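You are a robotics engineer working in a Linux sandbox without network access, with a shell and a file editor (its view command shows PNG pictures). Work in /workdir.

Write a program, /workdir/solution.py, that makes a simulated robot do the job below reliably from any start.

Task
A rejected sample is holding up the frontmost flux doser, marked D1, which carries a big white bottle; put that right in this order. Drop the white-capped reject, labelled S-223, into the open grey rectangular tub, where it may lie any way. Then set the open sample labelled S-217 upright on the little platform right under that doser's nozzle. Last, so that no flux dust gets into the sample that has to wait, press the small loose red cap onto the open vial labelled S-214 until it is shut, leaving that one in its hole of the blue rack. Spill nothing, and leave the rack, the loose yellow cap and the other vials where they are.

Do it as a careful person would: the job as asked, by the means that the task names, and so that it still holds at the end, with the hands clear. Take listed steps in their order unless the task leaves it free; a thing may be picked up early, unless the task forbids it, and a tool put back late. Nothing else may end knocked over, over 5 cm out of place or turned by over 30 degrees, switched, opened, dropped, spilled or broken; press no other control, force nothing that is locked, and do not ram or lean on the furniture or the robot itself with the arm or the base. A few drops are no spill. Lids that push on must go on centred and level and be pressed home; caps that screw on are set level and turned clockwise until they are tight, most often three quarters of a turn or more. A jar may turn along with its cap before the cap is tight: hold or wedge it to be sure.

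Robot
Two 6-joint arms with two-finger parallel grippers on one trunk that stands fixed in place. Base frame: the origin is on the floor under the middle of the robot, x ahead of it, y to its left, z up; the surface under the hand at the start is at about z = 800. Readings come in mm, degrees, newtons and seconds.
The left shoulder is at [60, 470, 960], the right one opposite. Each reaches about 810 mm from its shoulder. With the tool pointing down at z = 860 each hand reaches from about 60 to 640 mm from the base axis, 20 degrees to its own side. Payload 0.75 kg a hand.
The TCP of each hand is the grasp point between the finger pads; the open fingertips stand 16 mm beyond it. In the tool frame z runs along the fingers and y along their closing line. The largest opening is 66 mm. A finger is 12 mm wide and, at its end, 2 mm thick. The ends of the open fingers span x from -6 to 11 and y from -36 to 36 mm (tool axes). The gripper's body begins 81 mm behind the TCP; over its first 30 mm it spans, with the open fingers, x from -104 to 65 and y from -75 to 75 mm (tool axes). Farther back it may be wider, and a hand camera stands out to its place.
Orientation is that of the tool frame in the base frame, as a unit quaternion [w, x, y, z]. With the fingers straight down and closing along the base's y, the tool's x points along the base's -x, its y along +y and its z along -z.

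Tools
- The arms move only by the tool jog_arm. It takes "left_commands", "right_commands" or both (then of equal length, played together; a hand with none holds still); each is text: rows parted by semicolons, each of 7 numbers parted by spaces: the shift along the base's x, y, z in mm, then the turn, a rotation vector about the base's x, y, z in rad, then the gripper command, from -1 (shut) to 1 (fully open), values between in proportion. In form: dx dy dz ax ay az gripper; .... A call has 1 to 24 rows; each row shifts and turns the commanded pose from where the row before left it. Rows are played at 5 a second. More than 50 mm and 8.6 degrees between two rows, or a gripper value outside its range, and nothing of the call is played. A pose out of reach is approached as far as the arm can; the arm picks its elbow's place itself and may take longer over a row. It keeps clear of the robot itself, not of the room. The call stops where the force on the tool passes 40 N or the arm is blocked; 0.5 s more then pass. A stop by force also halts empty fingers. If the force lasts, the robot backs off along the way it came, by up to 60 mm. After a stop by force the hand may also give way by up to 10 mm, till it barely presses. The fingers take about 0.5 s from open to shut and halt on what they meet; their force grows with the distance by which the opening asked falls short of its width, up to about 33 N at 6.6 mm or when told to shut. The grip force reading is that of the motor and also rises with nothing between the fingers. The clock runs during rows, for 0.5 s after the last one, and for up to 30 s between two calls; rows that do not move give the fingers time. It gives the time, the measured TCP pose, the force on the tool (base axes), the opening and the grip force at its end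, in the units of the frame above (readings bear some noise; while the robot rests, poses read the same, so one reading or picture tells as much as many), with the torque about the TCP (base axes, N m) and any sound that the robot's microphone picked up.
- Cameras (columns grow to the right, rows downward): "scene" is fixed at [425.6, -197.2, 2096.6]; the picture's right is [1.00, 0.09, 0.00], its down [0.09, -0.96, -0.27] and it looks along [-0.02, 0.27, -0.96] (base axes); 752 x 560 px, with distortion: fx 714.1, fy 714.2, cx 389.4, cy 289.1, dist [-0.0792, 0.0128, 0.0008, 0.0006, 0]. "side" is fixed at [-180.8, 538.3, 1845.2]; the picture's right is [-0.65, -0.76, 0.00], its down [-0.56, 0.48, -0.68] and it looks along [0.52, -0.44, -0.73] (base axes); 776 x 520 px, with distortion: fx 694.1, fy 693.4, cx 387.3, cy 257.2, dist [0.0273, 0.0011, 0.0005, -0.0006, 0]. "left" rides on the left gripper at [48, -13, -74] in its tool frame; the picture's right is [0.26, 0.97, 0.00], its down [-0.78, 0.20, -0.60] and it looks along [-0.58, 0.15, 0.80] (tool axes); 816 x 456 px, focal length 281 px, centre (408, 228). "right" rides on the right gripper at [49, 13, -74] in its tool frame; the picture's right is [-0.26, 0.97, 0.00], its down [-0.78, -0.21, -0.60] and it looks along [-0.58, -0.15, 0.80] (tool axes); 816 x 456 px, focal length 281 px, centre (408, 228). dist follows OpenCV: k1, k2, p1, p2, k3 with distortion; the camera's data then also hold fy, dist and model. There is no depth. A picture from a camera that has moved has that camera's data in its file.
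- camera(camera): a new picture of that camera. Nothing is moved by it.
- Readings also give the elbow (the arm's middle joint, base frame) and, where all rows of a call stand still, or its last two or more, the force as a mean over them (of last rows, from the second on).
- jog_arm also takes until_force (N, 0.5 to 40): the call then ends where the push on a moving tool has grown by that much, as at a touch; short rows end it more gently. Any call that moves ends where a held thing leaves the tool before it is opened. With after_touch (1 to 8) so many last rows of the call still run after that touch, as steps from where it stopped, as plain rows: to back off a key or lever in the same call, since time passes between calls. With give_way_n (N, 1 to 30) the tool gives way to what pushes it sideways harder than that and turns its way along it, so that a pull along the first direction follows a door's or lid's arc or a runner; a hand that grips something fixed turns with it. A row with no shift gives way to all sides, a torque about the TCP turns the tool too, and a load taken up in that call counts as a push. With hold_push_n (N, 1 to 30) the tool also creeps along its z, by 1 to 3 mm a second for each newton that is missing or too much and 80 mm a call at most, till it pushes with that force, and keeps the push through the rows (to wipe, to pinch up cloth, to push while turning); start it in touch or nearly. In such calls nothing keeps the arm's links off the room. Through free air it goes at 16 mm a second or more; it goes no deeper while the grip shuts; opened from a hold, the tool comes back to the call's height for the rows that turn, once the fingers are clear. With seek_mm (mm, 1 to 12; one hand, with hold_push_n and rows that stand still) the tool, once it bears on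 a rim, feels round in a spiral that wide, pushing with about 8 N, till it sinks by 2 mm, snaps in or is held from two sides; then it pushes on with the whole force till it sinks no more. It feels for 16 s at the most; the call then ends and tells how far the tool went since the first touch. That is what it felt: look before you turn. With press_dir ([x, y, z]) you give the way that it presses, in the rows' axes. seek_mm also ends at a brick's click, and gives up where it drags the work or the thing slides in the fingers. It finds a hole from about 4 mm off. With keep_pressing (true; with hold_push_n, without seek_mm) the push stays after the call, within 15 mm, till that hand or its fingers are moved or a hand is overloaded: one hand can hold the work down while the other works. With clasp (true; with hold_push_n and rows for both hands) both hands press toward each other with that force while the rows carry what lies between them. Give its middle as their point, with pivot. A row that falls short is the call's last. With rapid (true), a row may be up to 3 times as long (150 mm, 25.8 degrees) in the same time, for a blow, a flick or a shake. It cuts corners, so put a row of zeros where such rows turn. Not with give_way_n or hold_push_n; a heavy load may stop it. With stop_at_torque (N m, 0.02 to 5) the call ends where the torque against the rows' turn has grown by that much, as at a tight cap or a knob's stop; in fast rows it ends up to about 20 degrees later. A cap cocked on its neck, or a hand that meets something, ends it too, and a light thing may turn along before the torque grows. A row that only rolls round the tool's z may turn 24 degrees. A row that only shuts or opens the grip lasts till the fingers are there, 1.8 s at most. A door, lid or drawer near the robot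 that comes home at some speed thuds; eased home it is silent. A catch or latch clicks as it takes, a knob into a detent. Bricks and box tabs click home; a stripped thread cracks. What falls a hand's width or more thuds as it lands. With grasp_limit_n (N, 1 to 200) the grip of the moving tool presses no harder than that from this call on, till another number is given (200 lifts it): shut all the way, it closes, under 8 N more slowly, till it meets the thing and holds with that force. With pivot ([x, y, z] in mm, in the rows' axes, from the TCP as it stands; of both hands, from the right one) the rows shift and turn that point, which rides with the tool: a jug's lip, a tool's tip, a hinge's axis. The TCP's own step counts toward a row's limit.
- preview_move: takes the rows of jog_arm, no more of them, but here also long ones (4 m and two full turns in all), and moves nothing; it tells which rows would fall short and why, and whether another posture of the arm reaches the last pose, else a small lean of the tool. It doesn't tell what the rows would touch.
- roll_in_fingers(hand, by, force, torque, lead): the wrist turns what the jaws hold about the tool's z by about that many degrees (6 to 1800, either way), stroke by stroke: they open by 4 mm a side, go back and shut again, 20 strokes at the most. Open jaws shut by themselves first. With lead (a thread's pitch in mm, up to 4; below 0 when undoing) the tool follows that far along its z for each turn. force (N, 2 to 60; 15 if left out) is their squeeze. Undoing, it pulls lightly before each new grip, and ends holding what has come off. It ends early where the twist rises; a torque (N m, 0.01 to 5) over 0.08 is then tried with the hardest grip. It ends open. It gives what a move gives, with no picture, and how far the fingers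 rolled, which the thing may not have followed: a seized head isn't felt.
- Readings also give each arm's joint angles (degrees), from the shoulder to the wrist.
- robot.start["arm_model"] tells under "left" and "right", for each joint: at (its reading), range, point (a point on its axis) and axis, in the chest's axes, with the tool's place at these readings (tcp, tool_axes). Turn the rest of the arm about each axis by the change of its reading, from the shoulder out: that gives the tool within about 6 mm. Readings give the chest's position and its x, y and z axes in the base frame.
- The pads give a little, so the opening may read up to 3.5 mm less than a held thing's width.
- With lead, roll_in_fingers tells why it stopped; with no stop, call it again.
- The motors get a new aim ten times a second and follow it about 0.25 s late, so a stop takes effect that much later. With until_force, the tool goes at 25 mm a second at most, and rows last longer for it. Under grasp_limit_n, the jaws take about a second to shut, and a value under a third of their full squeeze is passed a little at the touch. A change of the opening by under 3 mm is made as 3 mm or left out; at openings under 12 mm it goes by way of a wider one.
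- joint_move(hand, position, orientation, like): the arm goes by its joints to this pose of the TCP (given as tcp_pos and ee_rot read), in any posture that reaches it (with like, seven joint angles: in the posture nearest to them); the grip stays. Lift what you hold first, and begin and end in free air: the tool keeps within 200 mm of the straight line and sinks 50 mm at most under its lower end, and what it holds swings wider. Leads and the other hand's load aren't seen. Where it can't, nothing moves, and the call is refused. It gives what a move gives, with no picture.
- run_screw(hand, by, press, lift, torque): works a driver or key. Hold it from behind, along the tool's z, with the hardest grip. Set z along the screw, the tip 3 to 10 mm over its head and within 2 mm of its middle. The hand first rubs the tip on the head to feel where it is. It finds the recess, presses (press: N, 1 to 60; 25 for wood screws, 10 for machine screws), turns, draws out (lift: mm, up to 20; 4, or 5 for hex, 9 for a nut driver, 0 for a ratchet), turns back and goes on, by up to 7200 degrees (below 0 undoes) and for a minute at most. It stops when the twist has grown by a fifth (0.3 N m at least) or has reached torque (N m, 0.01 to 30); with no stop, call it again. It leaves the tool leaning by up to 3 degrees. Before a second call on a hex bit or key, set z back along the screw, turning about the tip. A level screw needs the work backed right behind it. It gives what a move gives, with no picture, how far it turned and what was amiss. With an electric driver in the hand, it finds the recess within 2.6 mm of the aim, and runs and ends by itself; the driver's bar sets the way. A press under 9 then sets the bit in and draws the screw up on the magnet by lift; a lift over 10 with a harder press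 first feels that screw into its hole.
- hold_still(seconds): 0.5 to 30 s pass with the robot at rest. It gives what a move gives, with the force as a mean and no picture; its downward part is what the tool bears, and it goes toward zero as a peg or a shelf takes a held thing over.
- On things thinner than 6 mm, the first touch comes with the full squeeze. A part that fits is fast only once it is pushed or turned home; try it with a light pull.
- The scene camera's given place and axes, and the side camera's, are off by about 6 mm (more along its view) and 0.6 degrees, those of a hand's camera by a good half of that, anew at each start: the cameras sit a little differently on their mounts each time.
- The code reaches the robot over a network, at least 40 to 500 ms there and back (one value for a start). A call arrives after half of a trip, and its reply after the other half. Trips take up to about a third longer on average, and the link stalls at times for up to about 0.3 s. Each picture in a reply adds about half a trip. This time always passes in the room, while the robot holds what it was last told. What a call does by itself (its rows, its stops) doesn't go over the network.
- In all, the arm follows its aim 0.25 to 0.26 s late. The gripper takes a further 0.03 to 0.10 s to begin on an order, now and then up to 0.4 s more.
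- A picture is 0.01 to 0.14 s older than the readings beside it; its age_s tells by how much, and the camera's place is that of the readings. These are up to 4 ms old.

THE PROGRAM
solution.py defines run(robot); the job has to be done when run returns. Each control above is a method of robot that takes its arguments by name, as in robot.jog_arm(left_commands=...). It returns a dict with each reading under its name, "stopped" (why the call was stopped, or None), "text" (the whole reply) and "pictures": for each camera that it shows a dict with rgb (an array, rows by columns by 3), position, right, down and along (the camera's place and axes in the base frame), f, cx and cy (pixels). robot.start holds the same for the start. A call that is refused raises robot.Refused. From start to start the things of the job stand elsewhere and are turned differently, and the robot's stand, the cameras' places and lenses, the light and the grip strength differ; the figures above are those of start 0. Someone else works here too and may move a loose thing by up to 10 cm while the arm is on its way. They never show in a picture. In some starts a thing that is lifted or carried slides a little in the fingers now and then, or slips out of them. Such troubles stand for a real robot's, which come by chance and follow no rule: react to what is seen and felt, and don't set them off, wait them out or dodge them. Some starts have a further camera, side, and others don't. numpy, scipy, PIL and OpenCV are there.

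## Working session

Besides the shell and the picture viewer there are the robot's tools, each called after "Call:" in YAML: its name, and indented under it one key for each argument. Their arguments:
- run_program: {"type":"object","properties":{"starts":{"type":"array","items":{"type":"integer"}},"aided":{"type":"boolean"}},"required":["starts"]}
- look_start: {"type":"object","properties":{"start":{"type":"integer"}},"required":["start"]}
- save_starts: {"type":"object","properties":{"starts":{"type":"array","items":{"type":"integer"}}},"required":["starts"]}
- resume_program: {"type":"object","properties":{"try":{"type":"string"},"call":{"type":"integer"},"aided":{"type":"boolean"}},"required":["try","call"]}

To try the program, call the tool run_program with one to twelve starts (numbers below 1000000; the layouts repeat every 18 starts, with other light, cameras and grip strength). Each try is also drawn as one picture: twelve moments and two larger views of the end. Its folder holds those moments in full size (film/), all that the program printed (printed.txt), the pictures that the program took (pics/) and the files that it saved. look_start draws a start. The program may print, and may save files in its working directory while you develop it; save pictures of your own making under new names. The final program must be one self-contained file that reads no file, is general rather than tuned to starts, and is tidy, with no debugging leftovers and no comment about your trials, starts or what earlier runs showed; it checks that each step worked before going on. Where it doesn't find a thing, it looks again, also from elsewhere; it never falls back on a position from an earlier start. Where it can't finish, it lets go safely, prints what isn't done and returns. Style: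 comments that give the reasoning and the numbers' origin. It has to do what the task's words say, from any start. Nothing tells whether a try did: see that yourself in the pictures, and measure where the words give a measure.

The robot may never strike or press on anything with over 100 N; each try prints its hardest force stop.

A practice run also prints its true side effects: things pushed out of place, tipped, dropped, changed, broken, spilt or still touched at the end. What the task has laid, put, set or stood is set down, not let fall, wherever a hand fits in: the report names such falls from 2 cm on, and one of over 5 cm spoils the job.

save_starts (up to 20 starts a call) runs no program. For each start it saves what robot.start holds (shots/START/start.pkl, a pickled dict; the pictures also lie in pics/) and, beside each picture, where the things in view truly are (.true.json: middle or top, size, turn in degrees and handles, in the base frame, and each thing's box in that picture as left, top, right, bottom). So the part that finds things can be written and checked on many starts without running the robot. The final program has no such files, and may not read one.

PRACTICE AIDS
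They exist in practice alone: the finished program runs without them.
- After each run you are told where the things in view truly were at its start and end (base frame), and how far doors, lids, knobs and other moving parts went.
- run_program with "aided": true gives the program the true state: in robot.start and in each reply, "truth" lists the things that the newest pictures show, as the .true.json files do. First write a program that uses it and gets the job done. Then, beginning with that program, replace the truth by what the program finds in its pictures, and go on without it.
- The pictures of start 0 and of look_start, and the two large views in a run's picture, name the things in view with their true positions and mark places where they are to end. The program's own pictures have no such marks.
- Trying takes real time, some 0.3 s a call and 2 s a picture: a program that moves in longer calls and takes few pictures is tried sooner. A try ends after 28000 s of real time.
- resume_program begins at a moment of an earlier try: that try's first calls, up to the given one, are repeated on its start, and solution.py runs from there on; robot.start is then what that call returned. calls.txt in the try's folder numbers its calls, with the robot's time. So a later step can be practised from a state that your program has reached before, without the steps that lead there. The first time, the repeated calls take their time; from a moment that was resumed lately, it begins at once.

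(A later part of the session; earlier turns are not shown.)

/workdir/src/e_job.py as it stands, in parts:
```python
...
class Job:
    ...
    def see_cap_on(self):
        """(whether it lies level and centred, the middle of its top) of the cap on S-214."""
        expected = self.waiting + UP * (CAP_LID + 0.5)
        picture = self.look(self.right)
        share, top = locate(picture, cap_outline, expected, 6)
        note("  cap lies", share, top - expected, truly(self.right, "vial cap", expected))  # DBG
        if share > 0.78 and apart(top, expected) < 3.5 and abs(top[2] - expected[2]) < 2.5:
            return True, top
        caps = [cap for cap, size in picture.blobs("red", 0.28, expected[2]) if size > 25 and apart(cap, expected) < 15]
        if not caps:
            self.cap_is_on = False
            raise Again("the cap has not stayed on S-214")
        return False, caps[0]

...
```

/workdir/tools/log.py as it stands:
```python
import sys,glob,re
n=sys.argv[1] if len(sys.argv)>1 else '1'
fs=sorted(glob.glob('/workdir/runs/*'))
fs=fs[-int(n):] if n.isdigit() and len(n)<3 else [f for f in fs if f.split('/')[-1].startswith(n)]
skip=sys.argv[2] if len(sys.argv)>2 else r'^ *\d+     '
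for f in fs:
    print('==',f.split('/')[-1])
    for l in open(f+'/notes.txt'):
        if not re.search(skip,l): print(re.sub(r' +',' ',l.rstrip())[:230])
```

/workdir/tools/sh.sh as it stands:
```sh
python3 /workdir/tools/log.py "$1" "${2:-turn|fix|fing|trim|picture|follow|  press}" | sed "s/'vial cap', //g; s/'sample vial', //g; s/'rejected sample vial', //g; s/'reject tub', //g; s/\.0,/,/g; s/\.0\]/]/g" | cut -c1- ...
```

Call:
run_program:
  starts: [101,5503,7718,9105,11230,13445,15660,17875,31090,43301,55516,67731]

```text
start 101: the program ran to its end; ended at 249 s after 98 calls; force stops 0; side effects: none; picture: runs/027_start101/film.png
truly, at the start (base frame, mm): rejected sample vial middle [706.0, 370.0, 1026.0], turned -90.0 degrees; reject tub middle [447.0, 64.0, 856.0], turned 91.0 degrees; sample vial middle [374.0, 229.0, 831.0], turned 14.0 degrees; first doser stand top [706.0, 370.0, 995.0], turned -90.0 degrees; sample vial middle [435.0, -122.0, 835.0], turned -90.0 degrees; front clamp shoe middle [471.0, 503.0, 1273.0], slid to -0.0 (shut 0.0, open 4.0); front mixer clamp middle [471.0, 484.0, 1268.0], turned to 0.0 degrees (shut 0.0, open 155.0); front mixer cup middle [481.0, 483.0, 1206.0], turned to 0.0 degrees (shut 0.0, open 360.0); jar lid middle [449.0, -425.0, 859.0], turned -90.0 degrees; jar lid middle [449.0, -340.0, 859.0], turned -90.0 degrees; limestone jar middle [449.0, -425.0, 831.0], turned -90.0 degrees; iron ore jar middle [449.0, -340.0, 831.0], turned -90.0 degrees; sponge middle [464.0, -600.0, 816.0]; sample spoon middle [484.0, -515.0, 807.0], turned 0.0 degrees; vial cap middle [435.0, -206.0, 865.0], turned -90.0 degrees; vial cap middle [350.0, -250.0, 804.0], turned -90.0 degrees
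truly, at the end (base frame, mm): rejected sample vial middle [448.0, 68.0, 835.0], turned 149.0 degrees; reject tub middle [447.0, 64.0, 856.0], turned 91.0 degrees; sample vial middle [705.0, 370.0, 1026.0], turned 131.0 degrees; first doser stand top [706.0, 370.0, 995.0], turned -90.0 degrees; sample vial middle [436.0, -121.0, 835.0], turned -90.0 degrees; front mixer cup middle [481.0, 483.0, 1206.0], turned to 0.0 degrees (shut 0.0, open 360.0); front clamp shoe middle [471.0, 503.0, 1273.0], slid to -0.0 (shut 0.0, open 4.0); front mixer clamp middle [471.0, 484.0, 1268.0], turned to 0.0 degrees (shut 0.0, open 155.0); jar lid middle [449.0, -425.0, 859.0], turned -90.0 degrees; limestone jar middle [449.0, -425.0, 831.0], turned -90.0 degrees; jar lid middle [449.0, -340.0, 859.0], turned -90.0 degrees; sponge middle [464.0, -600.0, 816.0]; iron ore jar middle [449.0, -340.0, 831.0], turned -90.0 degrees; sample spoon middle [484.0, -515.0, 807.0], turned 0.0 degrees
truly, parts that move: front clamp shoe slides from 0 (shut) to 4 (open) mm: -0 at the start, -0 to -0 on the way, -0 at the end; front mixer clamp turns from 0 (shut) to 155 (open) degrees: 0 at the start, 0 to 0 on the way, 0 at the end; front mixer cup turns from 0 (shut) to 360 (open) degrees: 0 at the start, 0 to 0 on the way, 0 at the end; main switch turns from 0 (shut) to 90 (open) degrees: 90 at the start, 90 to 90 on the way, 90 at the end; reset switch turns from 0 (shut) to 60 (open) degrees: 60 at the start, 60 to 60 on the way, 60 at the end; extraction switch turns from 0 (shut) to 60 (open) degrees: 60 at the start, 60 to 60 on the way, 60 at the end; doser dial turns from 0 (shut) to 135 (open) degrees: 0 at the start, 0 to 0 on the way, 0 at the end; grams dial turns from 0 (shut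) to 100 (open) degrees: 0 at the start, 0 to 0 on the way, 0 at the end
Done.

start 5503: the program ran to its end; ended at 267 s after 98 calls; force stops 0; side effects: none; picture: runs/027_start5503/film.png
truly, at the start (base frame, mm): rejected sample vial middle [706.0, 220.0, 1026.0], turned -90.0 degrees; reject tub middle [356.0, -14.0, 856.0], turned -173.0 degrees; sample vial middle [419.0, 105.0, 831.0], turned -120.0 degrees; first doser stand top [706.0, 220.0, 995.0], turned -90.0 degrees; sample vial middle [557.0, -272.0, 835.0], turned -90.0 degrees; front mixer cup middle [481.0, 333.0, 1206.0], turned to 0.0 degrees (shut 0.0, open 360.0); front mixer clamp middle [471.0, 334.0, 1268.0], turned to 0.0 degrees (shut 0.0, open 155.0); vial cap middle [350.0, -400.0, 804.0], turned -90.0 degrees; jar lid middle [571.0, -490.0, 859.0], turned -90.0 degrees; vial cap middle [557.0, -356.0, 865.0], turned -90.0 degrees; jar lid middle [571.0, -575.0, 859.0], turned -90.0 degrees; iron ore jar middle [571.0, -490.0, 831.0], turned -90.0 degrees; dosed sample vial middle [557.0, -356.0, 835.0], turned -90.0 degrees; limestone jar middle [571.0, -575.0, 831.0], turned -90.0 degrees
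truly, at the end (base frame, mm): rejected sample vial middle [354.0, -28.0, 835.0], turned 159.0 degrees; reject tub middle [356.0, -14.0, 856.0], turned -172.0 degrees; sample vial middle [705.0, 221.0, 1026.0], turned -82.0 degrees; first doser stand top [706.0, 220.0, 995.0], turned -90.0 degrees; sample vial middle [557.0, -271.0, 835.0], turned -90.0 degrees; front mixer cup middle [481.0, 333.0, 1206.0], turned to 0.0 degrees (shut 0.0, open 360.0); front mixer clamp middle [471.0, 334.0, 1268.0], turned to 0.0 degrees (shut 0.0, open 155.0); vial cap middle [350.0, -400.0, 804.0], turned -90.0 degrees; jar lid middle [571.0, -490.0, 859.0], turned -90.0 degrees; jar lid middle [571.0, -575.0, 859.0], turned -90.0 degrees
truly, parts that move: front mixer cup turns from 0 (shut) to 360 (open) degrees: 0 at the start, 0 to 0 on the way, 0 at the end; front mixer clamp turns from 0 (shut) to 155 (open) degrees: 0 at the start, 0 to 0 on the way, 0 at the end; reset switch turns from 0 (shut) to 60 (open) degrees: 60 at the start, 60 to 60 on the way, 60 at the end; extraction switch turns from 0 (shut) to 60 (open) degrees: 60 at the start, 60 to 60 on the way, 60 at the end; main switch turns from 0 (shut) to 90 (open) degrees: 90 at the start, 90 to 90 on the way, 90 at the end; doser dial turns from 0 (shut) to 135 (open) degrees: 0 at the start, 0 to 0 on the way, 0 at the end; grams dial turns from 0 (shut) to 100 (open) degrees: 0 at the start, 0 to 0 on the way, 0 at the end; dose button slides from 0 (shut) to 4 (open) mm: -0 at the start, -0 to -0 on the way, -0 at the end
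Done.

start 7718: the program ran to its end; ended at 316 s after 122 calls; force stops 0; side effects: none; picture: runs/027_start7718/film.png
truly, at the start (base frame, mm): rejected sample vial middle [706.0, 220.0, 1026.0], turned -90.0 degrees; reject tub middle [274.0, -103.0, 856.0], turned -4.0 degrees; sample vial middle [372.0, 17.0, 831.0], turned -88.0 degrees; first doser stand top [706.0, 220.0, 995.0], turned -90.0 degrees; sample vial middle [431.0, -272.0, 835.0], turned -90.0 degrees; front mixer cup middle [482.0, 333.0, 1206.0], turned to 0.0 degrees (shut 0.0, open 360.0); front clamp shoe middle [471.0, 353.0, 1273.0], slid to -0.0 (shut 0.0, open 4.0); front mixer clamp middle [471.0, 334.0, 1268.0], turned to 0.0 degrees (shut 0.0, open 155.0); vial cap middle [431.0, -356.0, 865.0], turned -90.0 degrees; vial cap middle [350.0, -170.0, 804.0], turned -90.0 degrees; blank vial middle [473.0, -272.0, 835.0], turned -90.0 degrees; rear mixer button middle [529.0, -174.0, 856.0], slid to -0.0 (shut 0.0, open 4.0); dosed sample vial middle [431.0, -356.0, 835.0], turned -90.0 degrees; blank vial middle [473.0, -314.0, 835.0], turned -90.0 degrees; front mixer button middle [529.0, -126.0, 856.0], slid to -0.0 (shut 0.0, open 4.0); small vial rack middle [452.0, -335.0, 821.0], turned -90.0 degrees
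truly, at the end (base frame, mm): rejected sample vial middle [284.0, -106.0, 836.0], turned 157.0 degrees; reject tub middle [274.0, -103.0, 856.0], turned -4.0 degrees; sample vial middle [703.0, 218.0, 1026.0], turned 14.0 degrees; first doser stand top [706.0, 220.0, 995.0], turned -90.0 degrees; sample vial middle [431.0, -271.0, 835.0], turned -91.0 degrees; front clamp shoe middle [471.0, 353.0, 1273.0], slid to -0.0 (shut 0.0, open 4.0); front mixer cup middle [482.0, 333.0, 1206.0], turned to 0.0 degrees (shut 0.0, open 360.0); front mixer clamp middle [471.0, 334.0, 1268.0], turned to 0.0 degrees (shut 0.0, open 155.0); jar lid middle [445.0, -490.0, 859.0], turned -90.0 degrees; jar lid middle [445.0, -575.0, 859.0], turned -90.0 degrees; vial cap middle [431.0, -356.0, 865.0], turned -90.0 degrees; vial cap middle [350.0, -400.0, 804.0], turned -90.0 degrees; iron ore jar middle [445.0, -490.0, 831.0], turned -90.0 degrees; limestone jar middle [445.0, -575.0, 831.0], turned -90.0 degrees; dosed sample vial middle [431.0, -356.0, 835.0], turned -90.0 degrees; vial cap middle [431.0, -271.0, 865.0], turned -132.0 degrees
truly, parts that move: front mixer cup turns from 0 (shut) to 360 (open) degrees: 0 at the start, 0 to 0 on the way, 0 at the end; front clamp shoe slides from 0 (shut) to 4 (open) mm: -0 at the start, -0 to -0 on the way, -0 at the end; front mixer clamp turns from 0 (shut) to 155 (open) degrees: 0 at the start, 0 to 0 on the way, 0 at the end; rear mixer button slides from 0 (shut) to 4 (open) mm: -0 at the start, -0 to -0 on the way, -0 at the end; front mixer button slides from 0 (shut) to 4 (open) mm: -0 at the start, -0 to -0 on the way, -0 at the end; reset switch turns from 0 (shut) to 60 (open) degrees: 60 at the start, 60 to 60 on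 the way, 60 at the end; extraction switch turns from 0 (shut) to 60 (open) degrees: 60 at the start, 60 to 60 on the way, 60 at the end; main switch turns from 0 (shut) to 90 (open) degrees: 90 at the start, 90 to 90 on the way, 90 at the end
Done.

start 9105: the program ran to its end; ended at 211 s after 94 calls; force stops 0; side effects: none; picture: runs/027_start9105/film.png
truly, at the start (base frame, mm): rejected sample vial middle [706.0, 320.0, 1026.0], turned -90.0 degrees; reject tub middle [360.0, 1.0, 856.0], turned -179.0 degrees; sample vial middle [287.0, 85.0, 831.0], turned 75.0 degrees; first doser stand top [706.0, 320.0, 995.0], turned -90.0 degrees; sample vial middle [555.0, -172.0, 835.0], turned -90.0 degrees; front mixer cup middle [481.0, 433.0, 1206.0], turned to 0.0 degrees (shut 0.0, open 360.0); front mixer clamp middle [471.0, 434.0, 1268.0], turned to 0.0 degrees (shut 0.0, open 155.0); vial cap middle [350.0, -300.0, 804.0], turned -90.0 degrees; jar lid middle [569.0, -475.0, 859.0], turned -90.0 degrees; jar lid middle [569.0, -390.0, 859.0], turned -90.0 degrees; reset switch middle [521.0, 278.0, 860.0], turned to 60.0 degrees (shut 0.0, open 60.0); limestone jar middle [569.0, -475.0, 831.0], turned -90.0 degrees; iron ore jar middle [569.0, -390.0, 831.0], turned -90.0 degrees; vial cap middle [555.0, -256.0, 865.0], turned -90.0 degrees; vial cap middle [706.0, 320.0, 1056.0], turned -90.0 degrees
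truly, at the end (base frame, mm): rejected sample vial middle [362.0, 2.0, 835.0], turned 170.0 degrees; reject tub middle [360.0, 1.0, 856.0], turned -179.0 degrees; sample vial middle [707.0, 321.0, 1026.0], turned -170.0 degrees; first doser stand top [706.0, 320.0, 995.0], turned -90.0 degrees; sample vial middle [556.0, -171.0, 835.0], turned -90.0 degrees; front mixer cup middle [481.0, 433.0, 1206.0], turned to 0.0 degrees (shut 0.0, open 360.0); front mixer clamp middle [471.0, 434.0, 1268.0], turned to 0.0 degrees (shut 0.0, open 155.0); vial cap middle [350.0, -300.0, 804.0], turned -90.0 degrees
truly, parts that move: front mixer cup turns from 0 (shut) to 360 (open) degrees: 0 at the start, 0 to 0 on the way, 0 at the end; front mixer clamp turns from 0 (shut) to 155 (open) degrees: 0 at the start, 0 to 0 on the way, 0 at the end; reset switch turns from 0 (shut) to 60 (open) degrees: 60 at the start, 60 to 60 on the way, 60 at the end; main switch turns from 0 (shut) to 90 (open) degrees: 90 at the start, 90 to 90 on the way, 90 at the end; extraction switch turns from 0 (shut) to 60 (open) degrees: 60 at the start, 60 to 60 on the way, 60 at the end; doser dial turns from 0 (shut) to 135 (open) degrees: 0 at the start, 0 to 0 on the way, 0 at the end; grams dial turns from 0 (shut) to 100 (open) degrees: 0 at the start, 0 to 0 on the way, 0 at the end; dose button slides from 0 (shut) to 4 (open) mm: -0 at the start, -0 to -0 on the way, -0 at the end
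Done.

start 11230: the program ran to its end; ended at 229 s after 100 calls; force stops 0; side effects: none; picture: runs/027_start11230/film.png
truly, at the start (base frame, mm): rejected sample vial middle [756.0, 320.0, 1026.0], turned -90.0 degrees; reject tub middle [458.0, 22.0, 856.0], turned 104.0 degrees; sample vial middle [331.0, 57.0, 831.0], turned -24.0 degrees; first doser stand top [756.0, 320.0, 995.0], turned -90.0 degrees; sample vial middle [512.0, -172.0, 835.0], turned -90.0 degrees; front mixer cup middle [532.0, 433.0, 1206.0], turned to 0.0 degrees (shut 0.0, open 360.0); front mixer clamp middle [521.0, 434.0, 1268.0], turned to 0.0 degrees (shut 0.0, open 155.0); front clamp shoe middle [521.0, 453.0, 1273.0], slid to -0.0 (shut 0.0, open 4.0); jar lid middle [526.0, -475.0, 859.0], turned -90.0 degrees; jar lid middle [526.0, -390.0, 859.0], turned -90.0 degrees; limestone jar middle [526.0, -475.0, 831.0], turned -90.0 degrees; vial cap middle [400.0, -300.0, 804.0], turned -90.0 degrees; iron ore jar middle [526.0, -390.0, 831.0], turned -90.0 degrees; vial cap middle [512.0, -256.0, 865.0], turned -90.0 degrees; dosed sample vial middle [512.0, -256.0, 835.0], turned -90.0 degrees; reset switch middle [571.0, 278.0, 860.0], turned to 60.0 degrees (shut 0.0, open 60.0)
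truly, at the end (base frame, mm): rejected sample vial middle [458.0, 20.0, 835.0], turned 141.0 degrees; reject tub middle [458.0, 22.0, 856.0], turned 104.0 degrees; sample vial middle [756.0, 321.0, 1026.0], turned 23.0 degrees; first doser stand top [756.0, 320.0, 995.0], turned -90.0 degrees; sample vial middle [511.0, -172.0, 835.0], turned -90.0 degrees; front mixer cup middle [532.0, 433.0, 1206.0], turned to 0.0 degrees (shut 0.0, open 360.0); front clamp shoe middle [521.0, 453.0, 1273.0], slid to -0.0 (shut 0.0, open 4.0); front mixer clamp middle [521.0, 434.0, 1268.0], turned to 0.0 degrees (shut 0.0, open 155.0); jar lid middle [526.0, -475.0, 859.0], turned -90.0 degrees; jar lid middle [526.0, -390.0, 859.0], turned -90.0 degrees; limestone jar middle [526.0, -475.0, 831.0], turned -90.0 degrees; vial cap middle [400.0, -300.0, 804.0], turned -90.0 degrees
truly, parts that move: front mixer cup turns from 0 (shut) to 360 (open) degrees: 0 at the start, 0 to 0 on the way, 0 at the end; front mixer clamp turns from 0 (shut) to 155 (open) degrees: 0 at the start, 0 to 0 on the way, 0 at the end; front clamp shoe slides from 0 (shut) to 4 (open) mm: -0 at the start, -0 to -0 on the way, -0 at the end; reset switch turns from 0 (shut) to 60 (open) degrees: 60 at the start, 60 to 60 on the way, 60 at the end; main switch turns from 0 (shut) to 90 (open) degrees: 90 at the start, 90 to 90 on the way, 90 at the end; extraction switch turns from 0 (shut) to 60 (open) degrees: 60 at the start, 60 to 60 on the way, 60 at the end; doser dial turns from 0 (shut) to 135 (open) degrees: 0 at the start, 0 to 0 on the way, 0 at the end; grams dial turns from 0 (shut) to 100 (open) degrees: 0 at the start, 0 to 0 on the way, 0 at the end
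Done.

start 13445: the program ran to its end; ended at 4 s after 3 calls; force stops 0; side effects: none; picture: runs/027_start13445/film.png
truly, at the start (base frame, mm): rejected sample vial middle [706.0, 220.0, 1026.0], turned -90.0 degrees; reject tub middle [297.0, -37.0, 856.0], turned 2.0 degrees; sample vial middle [360.0, 84.0, 831.0], turned 149.0 degrees; first doser stand top [706.0, 220.0, 995.0], turned -90.0 degrees; sample vial middle [471.0, -272.0, 835.0], turned -90.0 degrees; front mixer cup middle [482.0, 333.0, 1206.0], turned to 0.0 degrees (shut 0.0, open 360.0); front clamp shoe middle [471.0, 353.0, 1273.0], slid to -0.0 (shut 0.0, open 4.0); front mixer clamp middle [471.0, 334.0, 1268.0], turned to 0.0 degrees (shut 0.0, open 155.0); vial cap middle [350.0, -170.0, 804.0], turned -90.0 degrees
truly, at the end (base frame, mm): rejected sample vial middle [706.0, 220.0, 1026.0], turned -90.0 degrees; reject tub middle [297.0, -37.0, 856.0], turned 2.0 degrees; sample vial middle [360.0, 84.0, 831.0], turned 149.0 degrees; first doser stand top [706.0, 220.0, 995.0], turned -90.0 degrees; sample vial middle [471.0, -272.0, 835.0], turned -90.0 degrees; front clamp shoe middle [471.0, 353.0, 1273.0], slid to -0.0 (shut 0.0, open 4.0); front mixer cup middle [482.0, 333.0, 1206.0], turned to 0.0 degrees (shut 0.0, open 360.0); front mixer clamp middle [471.0, 334.0, 1268.0], turned to 0.0 degrees (shut 0.0, open 155.0); vial cap middle [350.0, -170.0, 804.0], turned -90.0 degrees
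truly, parts that move: front mixer cup turns from 0 (shut) to 360 (open) degrees: 0 at the start, 0 to 0 on the way, 0 at the end; front clamp shoe slides from 0 (shut) to 4 (open) mm: -0 at the start, -0 to -0 on the way, -0 at the end; front mixer clamp turns from 0 (shut) to 155 (open) degrees: 0 at the start, 0 to 0 on the way, 0 at the end
Stopped: the right arm finds no free way. Not done: drop S-223 into the tub; set S-217 under D1's nozzle; shut S-214 with the red cap.
The right arm stays where it is: the right arm finds no free way.

start 15660: the program ran to its end; ended at 205 s after 95 calls; force stops 0; side effects: none; picture: runs/027_start15660/film.png
truly, at the start (base frame, mm): rejected sample vial middle [706.0, 320.0, 1026.0], turned -90.0 degrees; reject tub middle [361.0, 139.0, 856.0], turned 121.0 degrees; sample vial middle [330.0, 223.0, 831.0], turned -90.0 degrees; first doser stand top [706.0, 320.0, 995.0], turned -90.0 degrees; sample vial middle [501.0, -139.0, 835.0], turned -90.0 degrees; front mixer cup middle [481.0, 433.0, 1206.0], turned to 0.0 degrees (shut 0.0, open 360.0); front mixer clamp middle [471.0, 434.0, 1268.0], turned to 0.0 degrees (shut 0.0, open 155.0); jar lid middle [515.0, -442.0, 859.0], turned -90.0 degrees; jar lid middle [515.0, -357.0, 859.0], turned -90.0 degrees; vial cap middle [350.0, -300.0, 804.0], turned -90.0 degrees; limestone jar middle [515.0, -442.0, 831.0], turned -90.0 degrees; iron ore jar middle [515.0, -357.0, 831.0], turned -90.0 degrees; reset switch middle [521.0, 278.0, 860.0], turned to 60.0 degrees (shut 0.0, open 60.0); vial cap middle [501.0, -223.0, 865.0], turned -90.0 degrees; sponge middle [530.0, -617.0, 816.0]; vial cap middle [706.0, 320.0, 1056.0], turned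 -90.0 degrees
truly, at the end (base frame, mm): rejected sample vial middle [361.0, 140.0, 835.0], turned -120.0 degrees; reject tub middle [361.0, 139.0, 856.0], turned 121.0 degrees; sample vial middle [706.0, 320.0, 1026.0], turned 11.0 degrees; first doser stand top [706.0, 320.0, 995.0], turned -90.0 degrees; sample vial middle [502.0, -139.0, 835.0], turned -90.0 degrees; front mixer cup middle [481.0, 433.0, 1206.0], turned to 0.0 degrees (shut 0.0, open 360.0); front mixer clamp middle [471.0, 434.0, 1268.0], turned to 0.0 degrees (shut 0.0, open 155.0); vial cap middle [350.0, -300.0, 804.0], turned -90.0 degrees; jar lid middle [515.0, -442.0, 859.0], turned -90.0 degrees; jar lid middle [515.0, -357.0, 859.0], turned -90.0 degrees
truly, parts that move: front mixer cup turns from 0 (shut) to 360 (open) degrees: 0 at the start, 0 to 0 on the way, 0 at the end; front mixer clamp turns from 0 (shut) to 155 (open) degrees: 0 at the start, 0 to 0 on the way, 0 at the end; reset switch turns from 0 (shut) to 60 (open) degrees: 60 at the start, 60 to 60 on the way, 60 at the end; main switch turns from 0 (shut) to 90 (open) degrees: 90 at the start, 90 to 90 on the way, 90 at the end; extraction switch turns from 0 (shut) to 60 (open) degrees: 60 at the start, 60 to 60 on the way, 60 at the end; doser dial turns from 0 (shut) to 135 (open) degrees: 0 at the start, 0 to 0 on the way, 0 at the end; grams dial turns from 0 (shut) to 100 (open) degrees: 0 at the start, 0 to 0 on the way, 0 at the end; dose button slides from 0 (shut) to 4 (open) mm: -0 at the start, -0 to -0 on the way, -0 at the end
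Done.

start 17875: the program ran to its end; ended at 254 s after 112 calls; force stops 0; side effects: none; picture: runs/027_start17875/film.png
truly, at the start (base frame, mm): rejected sample vial middle [706.0, 420.0, 1026.0], turned -90.0 degrees; reject tub middle [363.0, 189.0, 856.0], turned -55.0 degrees; sample vial middle [464.0, 293.0, 831.0], turned 20.0 degrees; first doser stand top [706.0, 420.0, 995.0], turned -90.0 degrees; sample vial middle [562.0, -72.0, 835.0], turned -90.0 degrees; front mixer clamp middle [471.0, 534.0, 1268.0], turned to 0.0 degrees (shut 0.0, open 155.0); front mixer cup middle [481.0, 533.0, 1206.0], turned to 0.0 degrees (shut 0.0, open 360.0); jar lid middle [576.0, -375.0, 859.0], turned -90.0 degrees; limestone jar middle [576.0, -375.0, 831.0], turned -90.0 degrees; jar lid middle [576.0, -290.0, 859.0], turned -90.0 degrees; vial cap middle [350.0, -200.0, 804.0], turned -90.0 degrees
truly, at the end (base frame, mm): rejected sample vial middle [359.0, 193.0, 835.0], turned -113.0 degrees; reject tub middle [363.0, 189.0, 856.0], turned -55.0 degrees; sample vial middle [705.0, 420.0, 1026.0], turned 109.0 degrees; first doser stand top [706.0, 420.0, 995.0], turned -90.0 degrees; sample vial middle [562.0, -71.0, 835.0], turned -90.0 degrees; front mixer cup middle [481.0, 533.0, 1206.0], turned to 0.0 degrees (shut 0.0, open 360.0); front mixer clamp middle [471.0, 534.0, 1268.0], turned to 0.0 degrees (shut 0.0, open 155.0); reset switch middle [521.0, 378.0, 860.0], turned to 60.0 degrees (shut 0.0, open 60.0)
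truly, parts that move: front mixer clamp turns from 0 (shut) to 155 (open) degrees: 0 at the start, 0 to 0 on the way, 0 at the end; front mixer cup turns from 0 (shut) to 360 (open) degrees: 0 at the start, 0 to 0 on the way, 0 at the end; reset switch turns from 0 (shut) to 60 (open) degrees: 60 at the start, 60 to 60 on the way, 60 at the end; main switch turns from 0 (shut) to 90 (open) degrees: 90 at the start, 90 to 90 on the way, 90 at the end; extraction switch turns from 0 (shut) to 60 (open) degrees: 60 at the start, 60 to 60 on the way, 60 at the end; doser dial turns from 0 (shut) to 135 (open) degrees: 0 at the start, 0 to 0 on the way, 0 at the end; grams dial turns from 0 (shut) to 100 (open) degrees: 0 at the start, 0 to 0 on the way, 0 at the end; dose button slides from 0 (shut) to 4 (open) mm: -0 at the start, -0 to -0 on the way, -0 at the end
Done.

start 31090: the program ran to its end; ended at 231 s after 94 calls; force stops 0; side effects: none; picture: runs/027_start31090/film.png
truly, at the start (base frame, mm): rejected sample vial middle [706.0, 270.0, 1026.0], turned -90.0 degrees; reject tub middle [444.0, -81.0, 856.0], turned -91.0 degrees; sample vial middle [354.0, 138.0, 831.0], turned -134.0 degrees; first doser stand top [706.0, 270.0, 995.0], turned -90.0 degrees; sample vial middle [473.0, -222.0, 835.0], turned -90.0 degrees; front mixer cup middle [481.0, 383.0, 1206.0], turned to 0.0 degrees (shut 0.0, open 360.0); front mixer clamp middle [471.0, 384.0, 1268.0], turned to 0.0 degrees (shut 0.0, open 155.0); jar lid middle [487.0, -440.0, 859.0], turned -90.0 degrees; jar lid middle [487.0, -525.0, 859.0], turned -90.0 degrees; vial cap middle [350.0, -350.0, 804.0], turned -90.0 degrees; vial cap middle [473.0, -306.0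, 865.0], turned -90.0 degrees; iron ore jar middle [487.0, -440.0, 831.0], turned -90.0 degrees; limestone jar middle [487.0, -525.0, 831.0], turned -90.0 degrees; dosed sample vial middle [473.0, -306.0, 835.0], turned -90.0 degrees; small vial rack middle [494.0, -285.0, 821.0], turned -90.0 degrees; reset switch middle [521.0, 228.0, 860.0], turned to 60.0 degrees (shut 0.0, open 60.0)
truly, at the end (base frame, mm): rejected sample vial middle [442.0, -81.0, 835.0], turned 161.0 degrees; reject tub middle [444.0, -81.0, 856.0], turned -91.0 degrees; sample vial middle [705.0, 270.0, 1026.0], turned -109.0 degrees; first doser stand top [706.0, 270.0, 995.0], turned -90.0 degrees; sample vial middle [473.0, -222.0, 835.0], turned -90.0 degrees; front mixer cup middle [481.0, 383.0, 1206.0], turned to 0.0 degrees (shut 0.0, open 360.0); front mixer clamp middle [471.0, 384.0, 1268.0], turned to 0.0 degrees (shut 0.0, open 155.0); jar lid middle [487.0, -525.0, 859.0], turned -90.0 degrees; jar lid middle [487.0, -440.0, 859.0], turned -90.0 degrees; vial cap middle [350.0, -350.0, 804.0], turned -90.0 degrees; limestone jar middle [487.0, -525.0, 831.0], turned -90.0 degrees; iron ore jar middle [487.0, -440.0, 831.0], turned -90.0 degrees; vial cap middle [473.0, -306.0, 865.0], turned -90.0 degrees
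truly, parts that move: front mixer cup turns from 0 (shut) to 360 (open) degrees: 0 at the start, 0 to 0 on the way, 0 at the end; front mixer clamp turns from 0 (shut) to 155 (open) degrees: 0 at the start, 0 to 0 on the way, 0 at the end; reset switch turns from 0 (shut) to 60 (open) degrees: 60 at the start, 60 to 60 on the way, 60 at the end; main switch turns from 0 (shut) to 90 (open) degrees: 90 at the start, 90 to 90 on the way, 90 at the end; extraction switch turns from 0 (shut) to 60 (open) degrees: 60 at the start, 60 to 60 on the way, 60 at the end; doser dial turns from 0 (shut) to 135 (open) degrees: 0 at the start, 0 to 0 on the way, 0 at the end; grams dial turns from 0 (shut) to 100 (open) degrees: 0 at the start, 0 to 0 on the way, 0 at the end; dose button slides from 0 (shut) to 4 (open) mm: -0 at the start, -0 to -0 on the way, -0 at the end
Done.

start 43301: the program ran to its end; ended at 205 s after 91 calls; force stops 0; side effects: none; picture: runs/027_start43301/film.png
truly, at the start (base frame, mm): rejected sample vial middle [706.0, 370.0, 1026.0], turned -90.0 degrees; reject tub middle [447.0, 64.0, 856.0], turned 91.0 degrees; sample vial middle [374.0, 229.0, 831.0], turned 14.0 degrees; first doser stand top [706.0, 370.0, 995.0], turned -90.0 degrees; sample vial middle [435.0, -122.0, 835.0], turned -90.0 degrees; front clamp shoe middle [471.0, 503.0, 1273.0], slid to -0.0 (shut 0.0, open 4.0); front mixer clamp middle [471.0, 484.0, 1268.0], turned to 0.0 degrees (shut 0.0, open 155.0); front mixer cup middle [481.0, 483.0, 1206.0], turned to 0.0 degrees (shut 0.0, open 360.0); jar lid middle [449.0, -425.0, 859.0], turned -90.0 degrees; jar lid middle [449.0, -340.0, 859.0], turned -90.0 degrees; limestone jar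 middle [449.0, -425.0, 831.0], turned -90.0 degrees; iron ore jar middle [449.0, -340.0, 831.0], turned -90.0 degrees; sponge middle [464.0, -600.0, 816.0]; sample spoon middle [484.0, -515.0, 807.0], turned 0.0 degrees; vial cap middle [435.0, -206.0, 865.0], turned -90.0 degrees; vial cap middle [350.0, -250.0, 804.0], turned -90.0 degrees
truly, at the end (base frame, mm): rejected sample vial middle [448.0, 70.0, 835.0], turned 152.0 degrees; reject tub middle [447.0, 64.0, 856.0], turned 91.0 degrees; sample vial middle [705.0, 370.0, 1026.0], turned 14.0 degrees; first doser stand top [706.0, 370.0, 995.0], turned -90.0 degrees; sample vial middle [436.0, -122.0, 835.0], turned -90.0 degrees; front mixer cup middle [481.0, 483.0, 1206.0], turned to 0.0 degrees (shut 0.0, open 360.0); front mixer clamp middle [471.0, 484.0, 1268.0], turned to 0.0 degrees (shut 0.0, open 155.0); front clamp shoe middle [471.0, 503.0, 1273.0], slid to -0.0 (shut 0.0, open 4.0); jar lid middle [449.0, -425.0, 859.0], turned -90.0 degrees; limestone jar middle [449.0, -425.0, 831.0], turned -90.0 degrees; jar lid middle [449.0, -340.0, 859.0], turned -90.0 degrees; sponge middle [464.0, -600.0, 816.0]; iron ore jar middle [449.0, -340.0, 831.0], turned -90.0 degrees; sample spoon middle [484.0, -515.0, 807.0], turned 0.0 degrees
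truly, parts that move: front clamp shoe slides from 0 (shut) to 4 (open) mm: -0 at the start, -0 to -0 on the way, -0 at the end; front mixer clamp turns from 0 (shut) to 155 (open) degrees: 0 at the start, 0 to 0 on the way, 0 at the end; front mixer cup turns from 0 (shut) to 360 (open) degrees: 0 at the start, 0 to 0 on the way, 0 at the end; reset switch turns from 0 (shut) to 60 (open) degrees: 60 at the start, 60 to 60 on the way, 60 at the end; main switch turns from 0 (shut) to 90 (open) degrees: 90 at the start, 90 to 90 on the way, 90 at the end; extraction switch turns from 0 (shut) to 60 (open) degrees: 60 at the start, 60 to 60 on the way, 60 at the end; doser dial turns from 0 (shut) to 135 (open) degrees: 0 at the start, 0 to 0 on the way, 0 at the end; grams dial turns from 0 (shut) to 100 (open) degrees: 0 at the start, 0 to 0 on the way, 0 at the end
Done.

start 55516: the program ran to its end; ended at 195 s after 90 calls; force stops 0; side effects: none; picture: runs/027_start55516/film.png
truly, at the start (base frame, mm): rejected sample vial middle [706.0, 270.0, 1026.0], turned -90.0 degrees; reject tub middle [444.0, -81.0, 856.0], turned -91.0 degrees; sample vial middle [354.0, 138.0, 831.0], turned -134.0 degrees; first doser stand top [706.0, 270.0, 995.0], turned -90.0 degrees; sample vial middle [473.0, -222.0, 835.0], turned -90.0 degrees; front mixer cup middle [481.0, 383.0, 1206.0], turned to 0.0 degrees (shut 0.0, open 360.0); front mixer clamp middle [471.0, 384.0, 1268.0], turned to 0.0 degrees (shut 0.0, open 155.0); jar lid middle [487.0, -440.0, 859.0], turned -90.0 degrees; jar lid middle [487.0, -525.0, 859.0], turned -90.0 degrees; vial cap middle [350.0, -350.0, 804.0], turned -90.0 degrees; vial cap middle [473.0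, -306.0, 865.0], turned -90.0 degrees; iron ore jar middle [487.0, -440.0, 831.0], turned -90.0 degrees; limestone jar middle [487.0, -525.0, 831.0], turned -90.0 degrees; dosed sample vial middle [473.0, -306.0, 835.0], turned -90.0 degrees; small vial rack middle [494.0, -285.0, 821.0], turned -90.0 degrees; reset switch middle [521.0, 228.0, 860.0], turned to 60.0 degrees (shut 0.0, open 60.0)
truly, at the end (base frame, mm): rejected sample vial middle [444.0, -82.0, 835.0], turned 163.0 degrees; reject tub middle [444.0, -81.0, 856.0], turned -91.0 degrees; sample vial middle [705.0, 271.0, 1026.0], turned -107.0 degrees; first doser stand top [706.0, 270.0, 995.0], turned -90.0 degrees; sample vial middle [473.0, -221.0, 835.0], turned -89.0 degrees; front mixer cup middle [481.0, 383.0, 1206.0], turned to 0.0 degrees (shut 0.0, open 360.0); front mixer clamp middle [471.0, 384.0, 1268.0], turned to 0.0 degrees (shut 0.0, open 155.0); jar lid middle [487.0, -525.0, 859.0], turned -90.0 degrees; jar lid middle [487.0, -440.0, 859.0], turned -90.0 degrees; vial cap middle [350.0, -350.0, 804.0], turned -90.0 degrees; limestone jar middle [487.0, -525.0, 831.0], turned -90.0 degrees; iron ore jar middle [487.0, -440.0, 831.0], turned -90.0 degrees; vial cap middle [473.0, -306.0, 865.0], turned -90.0 degrees
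truly, parts that move: front mixer cup turns from 0 (shut) to 360 (open) degrees: 0 at the start, 0 to 0 on the way, 0 at the end; front mixer clamp turns from 0 (shut) to 155 (open) degrees: 0 at the start, 0 to 0 on the way, 0 at the end; reset switch turns from 0 (shut) to 60 (open) degrees: 60 at the start, 60 to 60 on the way, 60 at the end; main switch turns from 0 (shut) to 90 (open) degrees: 90 at the start, 90 to 90 on the way, 90 at the end; extraction switch turns from 0 (shut) to 60 (open) degrees: 60 at the start, 60 to 60 on the way, 60 at the end; doser dial turns from 0 (shut) to 135 (open) degrees: 0 at the start, 0 to 0 on the way, 0 at the end; grams dial turns from 0 (shut) to 100 (open) degrees: 0 at the start, 0 to 0 on the way, 0 at the end; dose button slides from 0 (shut) to 4 (open) mm: -0 at the start, -0 to -0 on the way, -0 at the end
Done.

start 67731: the program ran to its end; ended at 214 s after 95 calls; force stops 0; side effects: none; picture: runs/027_start67731/film.png
truly, at the start (base frame, mm): rejected sample vial middle [706.0, 320.0, 1026.0], turned -90.0 degrees; reject tub middle [360.0, 1.0, 856.0], turned -179.0 degrees; sample vial middle [287.0, 85.0, 831.0], turned 75.0 degrees; first doser stand top [706.0, 320.0, 995.0], turned -90.0 degrees; sample vial middle [555.0, -172.0, 835.0], turned -90.0 degrees; front mixer cup middle [481.0, 433.0, 1206.0], turned to 0.0 degrees (shut 0.0, open 360.0); front mixer clamp middle [471.0, 434.0, 1268.0], turned to 0.0 degrees (shut 0.0, open 155.0); front clamp shoe middle [471.0, 453.0, 1273.0], slid to -0.0 (shut 0.0, open 4.0); vial cap middle [350.0, -300.0, 804.0], turned -90.0 degrees; jar lid middle [569.0, -475.0, 859.0], turned -90.0 degrees; jar lid middle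 [569.0, -390.0, 859.0], turned -90.0 degrees; reset switch middle [521.0, 278.0, 860.0], turned to 60.0 degrees (shut 0.0, open 60.0); limestone jar middle [569.0, -475.0, 831.0], turned -90.0 degrees; iron ore jar middle [569.0, -390.0, 831.0], turned -90.0 degrees; vial cap middle [555.0, -256.0, 865.0], turned -90.0 degrees; vial cap middle [706.0, 320.0, 1056.0], turned -90.0 degrees
truly, at the end (base frame, mm): rejected sample vial middle [361.0, -4.0, 835.0], turned 170.0 degrees; reject tub middle [360.0, 1.0, 856.0], turned -179.0 degrees; sample vial middle [705.0, 320.0, 1026.0], turned -158.0 degrees; first doser stand top [706.0, 320.0, 995.0], turned -90.0 degrees; sample vial middle [555.0, -172.0, 835.0], turned -90.0 degrees; front mixer cup middle [481.0, 433.0, 1206.0], turned to 0.0 degrees (shut 0.0, open 360.0); front clamp shoe middle [471.0, 453.0, 1273.0], slid to -0.0 (shut 0.0, open 4.0); front mixer clamp middle [471.0, 434.0, 1268.0], turned to 0.0 degrees (shut 0.0, open 155.0); vial cap middle [350.0, -300.0, 804.0], turned -90.0 degrees
truly, parts that move: front mixer cup turns from 0 (shut) to 360 (open) degrees: 0 at the start, 0 to 0 on the way, 0 at the end; front mixer clamp turns from 0 (shut) to 155 (open) degrees: 0 at the start, 0 to 0 on the way, 0 at the end; front clamp shoe slides from 0 (shut) to 4 (open) mm: -0 at the start, -0 to -0 on the way, -0 at the end; reset switch turns from 0 (shut) to 60 (open) degrees: 60 at the start, 60 to 60 on the way, 60 at the end; main switch turns from 0 (shut) to 90 (open) degrees: 90 at the start, 90 to 90 on the way, 90 at the end; extraction switch turns from 0 (shut) to 60 (open) degrees: 60 at the start, 60 to 60 on the way, 60 at the end; doser dial turns from 0 (shut) to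 135 (open) degrees: 0 at the start, 0 to 0 on the way, 0 at the end; grams dial turns from 0 (shut) to 100 (open) degrees: 0 at the start, 0 to 0 on the way, 0 at the end
Done.
```

```bash
cd /workdir && bash tools/sh.sh 027 | grep -E "==|peek|down|cap lies|AGAIN|OUTL|REFUS|stopped|lifted|!!|in cup" | awk '/==/{printf "\n%s:",$2;next}{$1="";printf "%s;",$0}' | sed 's/cap lies/CL/g; s/heard: //g'; echo; bash tools/sh.sh 027_start13445 "turn|fing"; python3 - <<'E'
import pickle,glob
E
cat runs/027_start13445/calls.txt | cut -c1-200
```

```text
027_start101: in cup 1.00 [-2.2 -1.2 -0.6]; lifted 0.89 23.37 [32. 0.3 20.5]; OUTLIER [-0.6 2.8 -0.7]; peek 0.42; in cup 0.85 [-1.8 0.3 -0.1]; down [-0.1 -1.5 -0.1]; down [0.1 1. 1. ]; CL 0.96 [ 0.5 0.5 -0.3]; !! snap; CL 1.00 [ 1.2 1.8 -1.3];
027_start11230: in cup 0.92 [-5.7 -3.1 -1.8]; lifted 0.92 16.81 [33.5 0.5 18.9]; peek 0.82; !! thud; in cup 0.83 [-0.3 1.2 0.1]; down [-0.1 0.4 -0.2]; CL 0.94 [-0.3 0.4 0.7]; !! snap; CL 0.85 [-1. 0.5 -0.3];
027_start13445:
027_start15660: in cup 0.97 [-2.7 -1.4 -0.7]; lifted 0.83 22.70 [31.3 -3.5 21.3]; peek 0.26; in cup 0.82 [-0.9 -0.1 0. ]; OUTLIER [-0.2 -0.9 1.8]; down [ 0.4 -0.5 -0.4]; CL 0.88 [ 0.6 0.6 -0.5]; !! snap; CL 0.85 [ 2.1 1.2 -2. ];
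027_start17875: in cup 0.97 [-1.3 -0.6 -0.4]; lifted 0.86 22.04 [30.9 0.5 21.1]; peek 0.38; set down [389.5 342.4 848.6 0. 74.7]; in cup 0.82 [-0.3 0.6 0.2]; OUTLIER [ 0.7 -0.5 2.3]; down [-0.2 1. 0.8]; CL 0.98 [-0.2 -0.1 0.5]; !! snap; CL 0.98 [-0.4 0.9 -0.3];
027_start31090: in cup 1.00 [-1.5 -0.6 -0.5]; lifted 0.78 25.99 [34.1 0.9 20.3]; peek 0.26; in cup 0.88 [-0.4 0.7 -0. ]; OUTLIER [-0.2 -0.8 2.1]; down [-0. -0. 0.1]; CL 0.90 [-1.1 -0. 1.5]; !! snap; CL 0.90 [-0.5 0.6 0.3];
027_start43301: in cup 1.00 [-0.9 -0.4 -0.1]; lifted 0.81 22.58 [32.1 0.5 21.2]; OUTLIER [-0.8 3.1 -0.7]; peek 0.51; !! thud; in cup 0.78 [0.7 1.2 0.4]; down [ 0.9 0.6 -0.3]; CL 0.92 [0.3 0.5 0.3]; !! snap; CL 0.90 [ 0.7 0.2 -0.9];
027_start5503: in cup 1.00 [-2.3 -1.1 -0.8]; lifted 0.79 15.34 [31.2 0.1 19.8]; lifted 0.82 19.40 [32. -0.3 19.4]; peek 0.57; in cup 0.87 [-1.6 0.7 -0.1]; OUTLIER [-0.2 -0.7 1.2]; down [0.4 0.7 0. ]; CL 0.94 [-1. 0.4 1.8]; !! snap; CL 0.88 [-0.5 1.1 0.6];
027_start55516: in cup 0.97 [-3.5 -1.9 -1.1]; lifted 0.89 23.63 [30.3 0.6 21.6]; peek 0.73; in cup 0.86 [-1.4 1.2 0. ]; down [-0.3 0.9 1. ]; CL 0.92 [-0.8 0.4 1.9]; !! snap; CL 0.90 [-0.8 0.9 0.8];
027_start67731: in cup 1.00 [-2.2 -1.1 -0.7]; lifted 0.83 25.96 [30.9 -0.2 21.6]; peek 0.58; in cup 0.84 [-0.5 0.9 0.1]; OUTLIER [-0.8 0. -1.7]; down [ 0.1 -0.3 -1.1]; CL 0.96 [-0.3 0.1 0.8]; !! snap; CL 0.88 [-0.4 0.4 -0.5];
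027_start7718: in cup 1.00 [-2.5 -1.1 -0.8]; lifted 0.92 16.80 [34.2 -0.2 19. ]; peek 0.11; AGAIN the tub is not seen under the hand 28.40 66.00; peek 0.08; in cup 0.87 [-3.2 -1.7 -0.2]; down [-0. 0.3 -0.5]; CL 0.52 [-0.1 1.9 2.3]; AGAIN the CL askew 49.80 35.60; down [-0.1 -0.6 0.3]; CL 0.92 [0.7 0.6 0.9]; !! snap; CL 0.90 [ 1.1 0.6 -0.7];
027_start9105: in cup 0.97 [-2.7 -1.5 -1. ]; lifted 0.78 23.64 [31.2 -0.2 21.1]; peek 0.63; in cup 0.85 [ 0.6 1.2 -0.1]; down [ 0.1 -1. -0.6]; CL 0.90 [ 0. -0. 0.8]; !! snap; CL 0.88 [ 0.3 1.1 -0.4];
== 027_start13445
 4 follow left [ 230. 520. 1150. 0. 90.] err [ 1. -0.5 0.5] F [9.4 0.4 7.5] gap 66.10
1 1.6 s joint_move
2 2.4 s joint_move
3 4.4 s jog_arm
```

Call:
save_starts:
  starts: [13445]

```text
shots/13445: start.pkl, pics/000_scene.true.json, pics/000_right.true.json, pics/000_left.true.json, pics/000_side.true.json
```

```bash
cd /workdir && ls src tools && wc -l src/*.py && cat src/a_geom.py
```

```text
src:
a_geom.py
b_see.py
c_find.py
d_arm.py
e_job.py
z_debug.py

tools:
ba.py
build.py
calseat.py
cams.pkl
common.py
crop.py
dev.py
evalall.py
evalscene.py
fake.py
fitcup.py
fitfinger.py
fittub.py
getfix.py
kin.py
log.py
manh.py
mont.py
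pnp.py
sh.sh
summ.py
trimlog.py
wire.py
   56 src/a_geom.py
  266 src/b_see.py
  270 src/c_find.py
  565 src/d_arm.py
  560 src/e_job.py
   33 src/z_debug.py
 1750 total
import numpy as np
import cv2
from scipy.sparse.csgraph import dijkstra
from scipy.spatial.transform import Rotation

# ---------------------------------------------------------------------------
# Sizes of the things, in mm. Heights are above the floor.
# ---------------------------------------------------------------------------
BENCH_Z = 800.0
VIAL_R, VIAL_H = 15.5, 62.0
CAP_R, CAP_H, CAP_LID = 18.3, 7.8, 2.6  # lid: how far a shut cap's top lies over the vial's rim
TUB_L, TUB_W, TUB_H = 85.0, 70.0, 112.0
RACK_L, RACK_W, RACK_H, RACK_PITCH, RACK_FLOOR = 174.0, 86.0, 43.0, 42.0, 4.0
SEAT_Z, CUP_TOP, NOZZLE_TIP = 995.0, 1009.5, 1084.4  # a vial stands in a cup on the doser's platform

UP = np.array([0.0, 0.0, 1.0])


def about(axis, angle):
    """Rotation matrices about x, y or z (0, 1, 2) for one angle or an array of angles."""
    angle = np.asarray(angle, float)
    i, j = (axis + 1) % 3, (axis + 2) % 3
    m = np.zeros(angle.shape + (3, 3))
    m[..., axis, axis] = 1
    m[..., i, i] = m[..., j, j] = np.cos(angle)
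    m[..., j, i] = np.sin(angle)
    m[..., i, j] = -np.sin(angle)
    return m


def heading(degrees):
    """The level unit vector of that compass direction (0 is ahead, 90 is left)."""
    a = np.radians(degrees)
    return np.stack([np.cos(a), np.sin(a), np.zeros_like(a)], -1)


def bearing(vector):
    return float(np.degrees(np.arctan2(vector[1], vector[0])))


def at_height(point, z):
    return np.array([point[0], point[1], z], float)


def apart(a, b):
    """Distance on the level."""
    return float(np.hypot(a[0] - b[0], a[1] - b[1]))


def grid(*axes):
    return np.stack(np.meshgrid(*axes, indexing="ij"), -1).reshape(-1, len(axes)).astype(float)


def span(half, step):
    n = int(half / step)
    return np.arange(-n, n + 1) * float(step)
```

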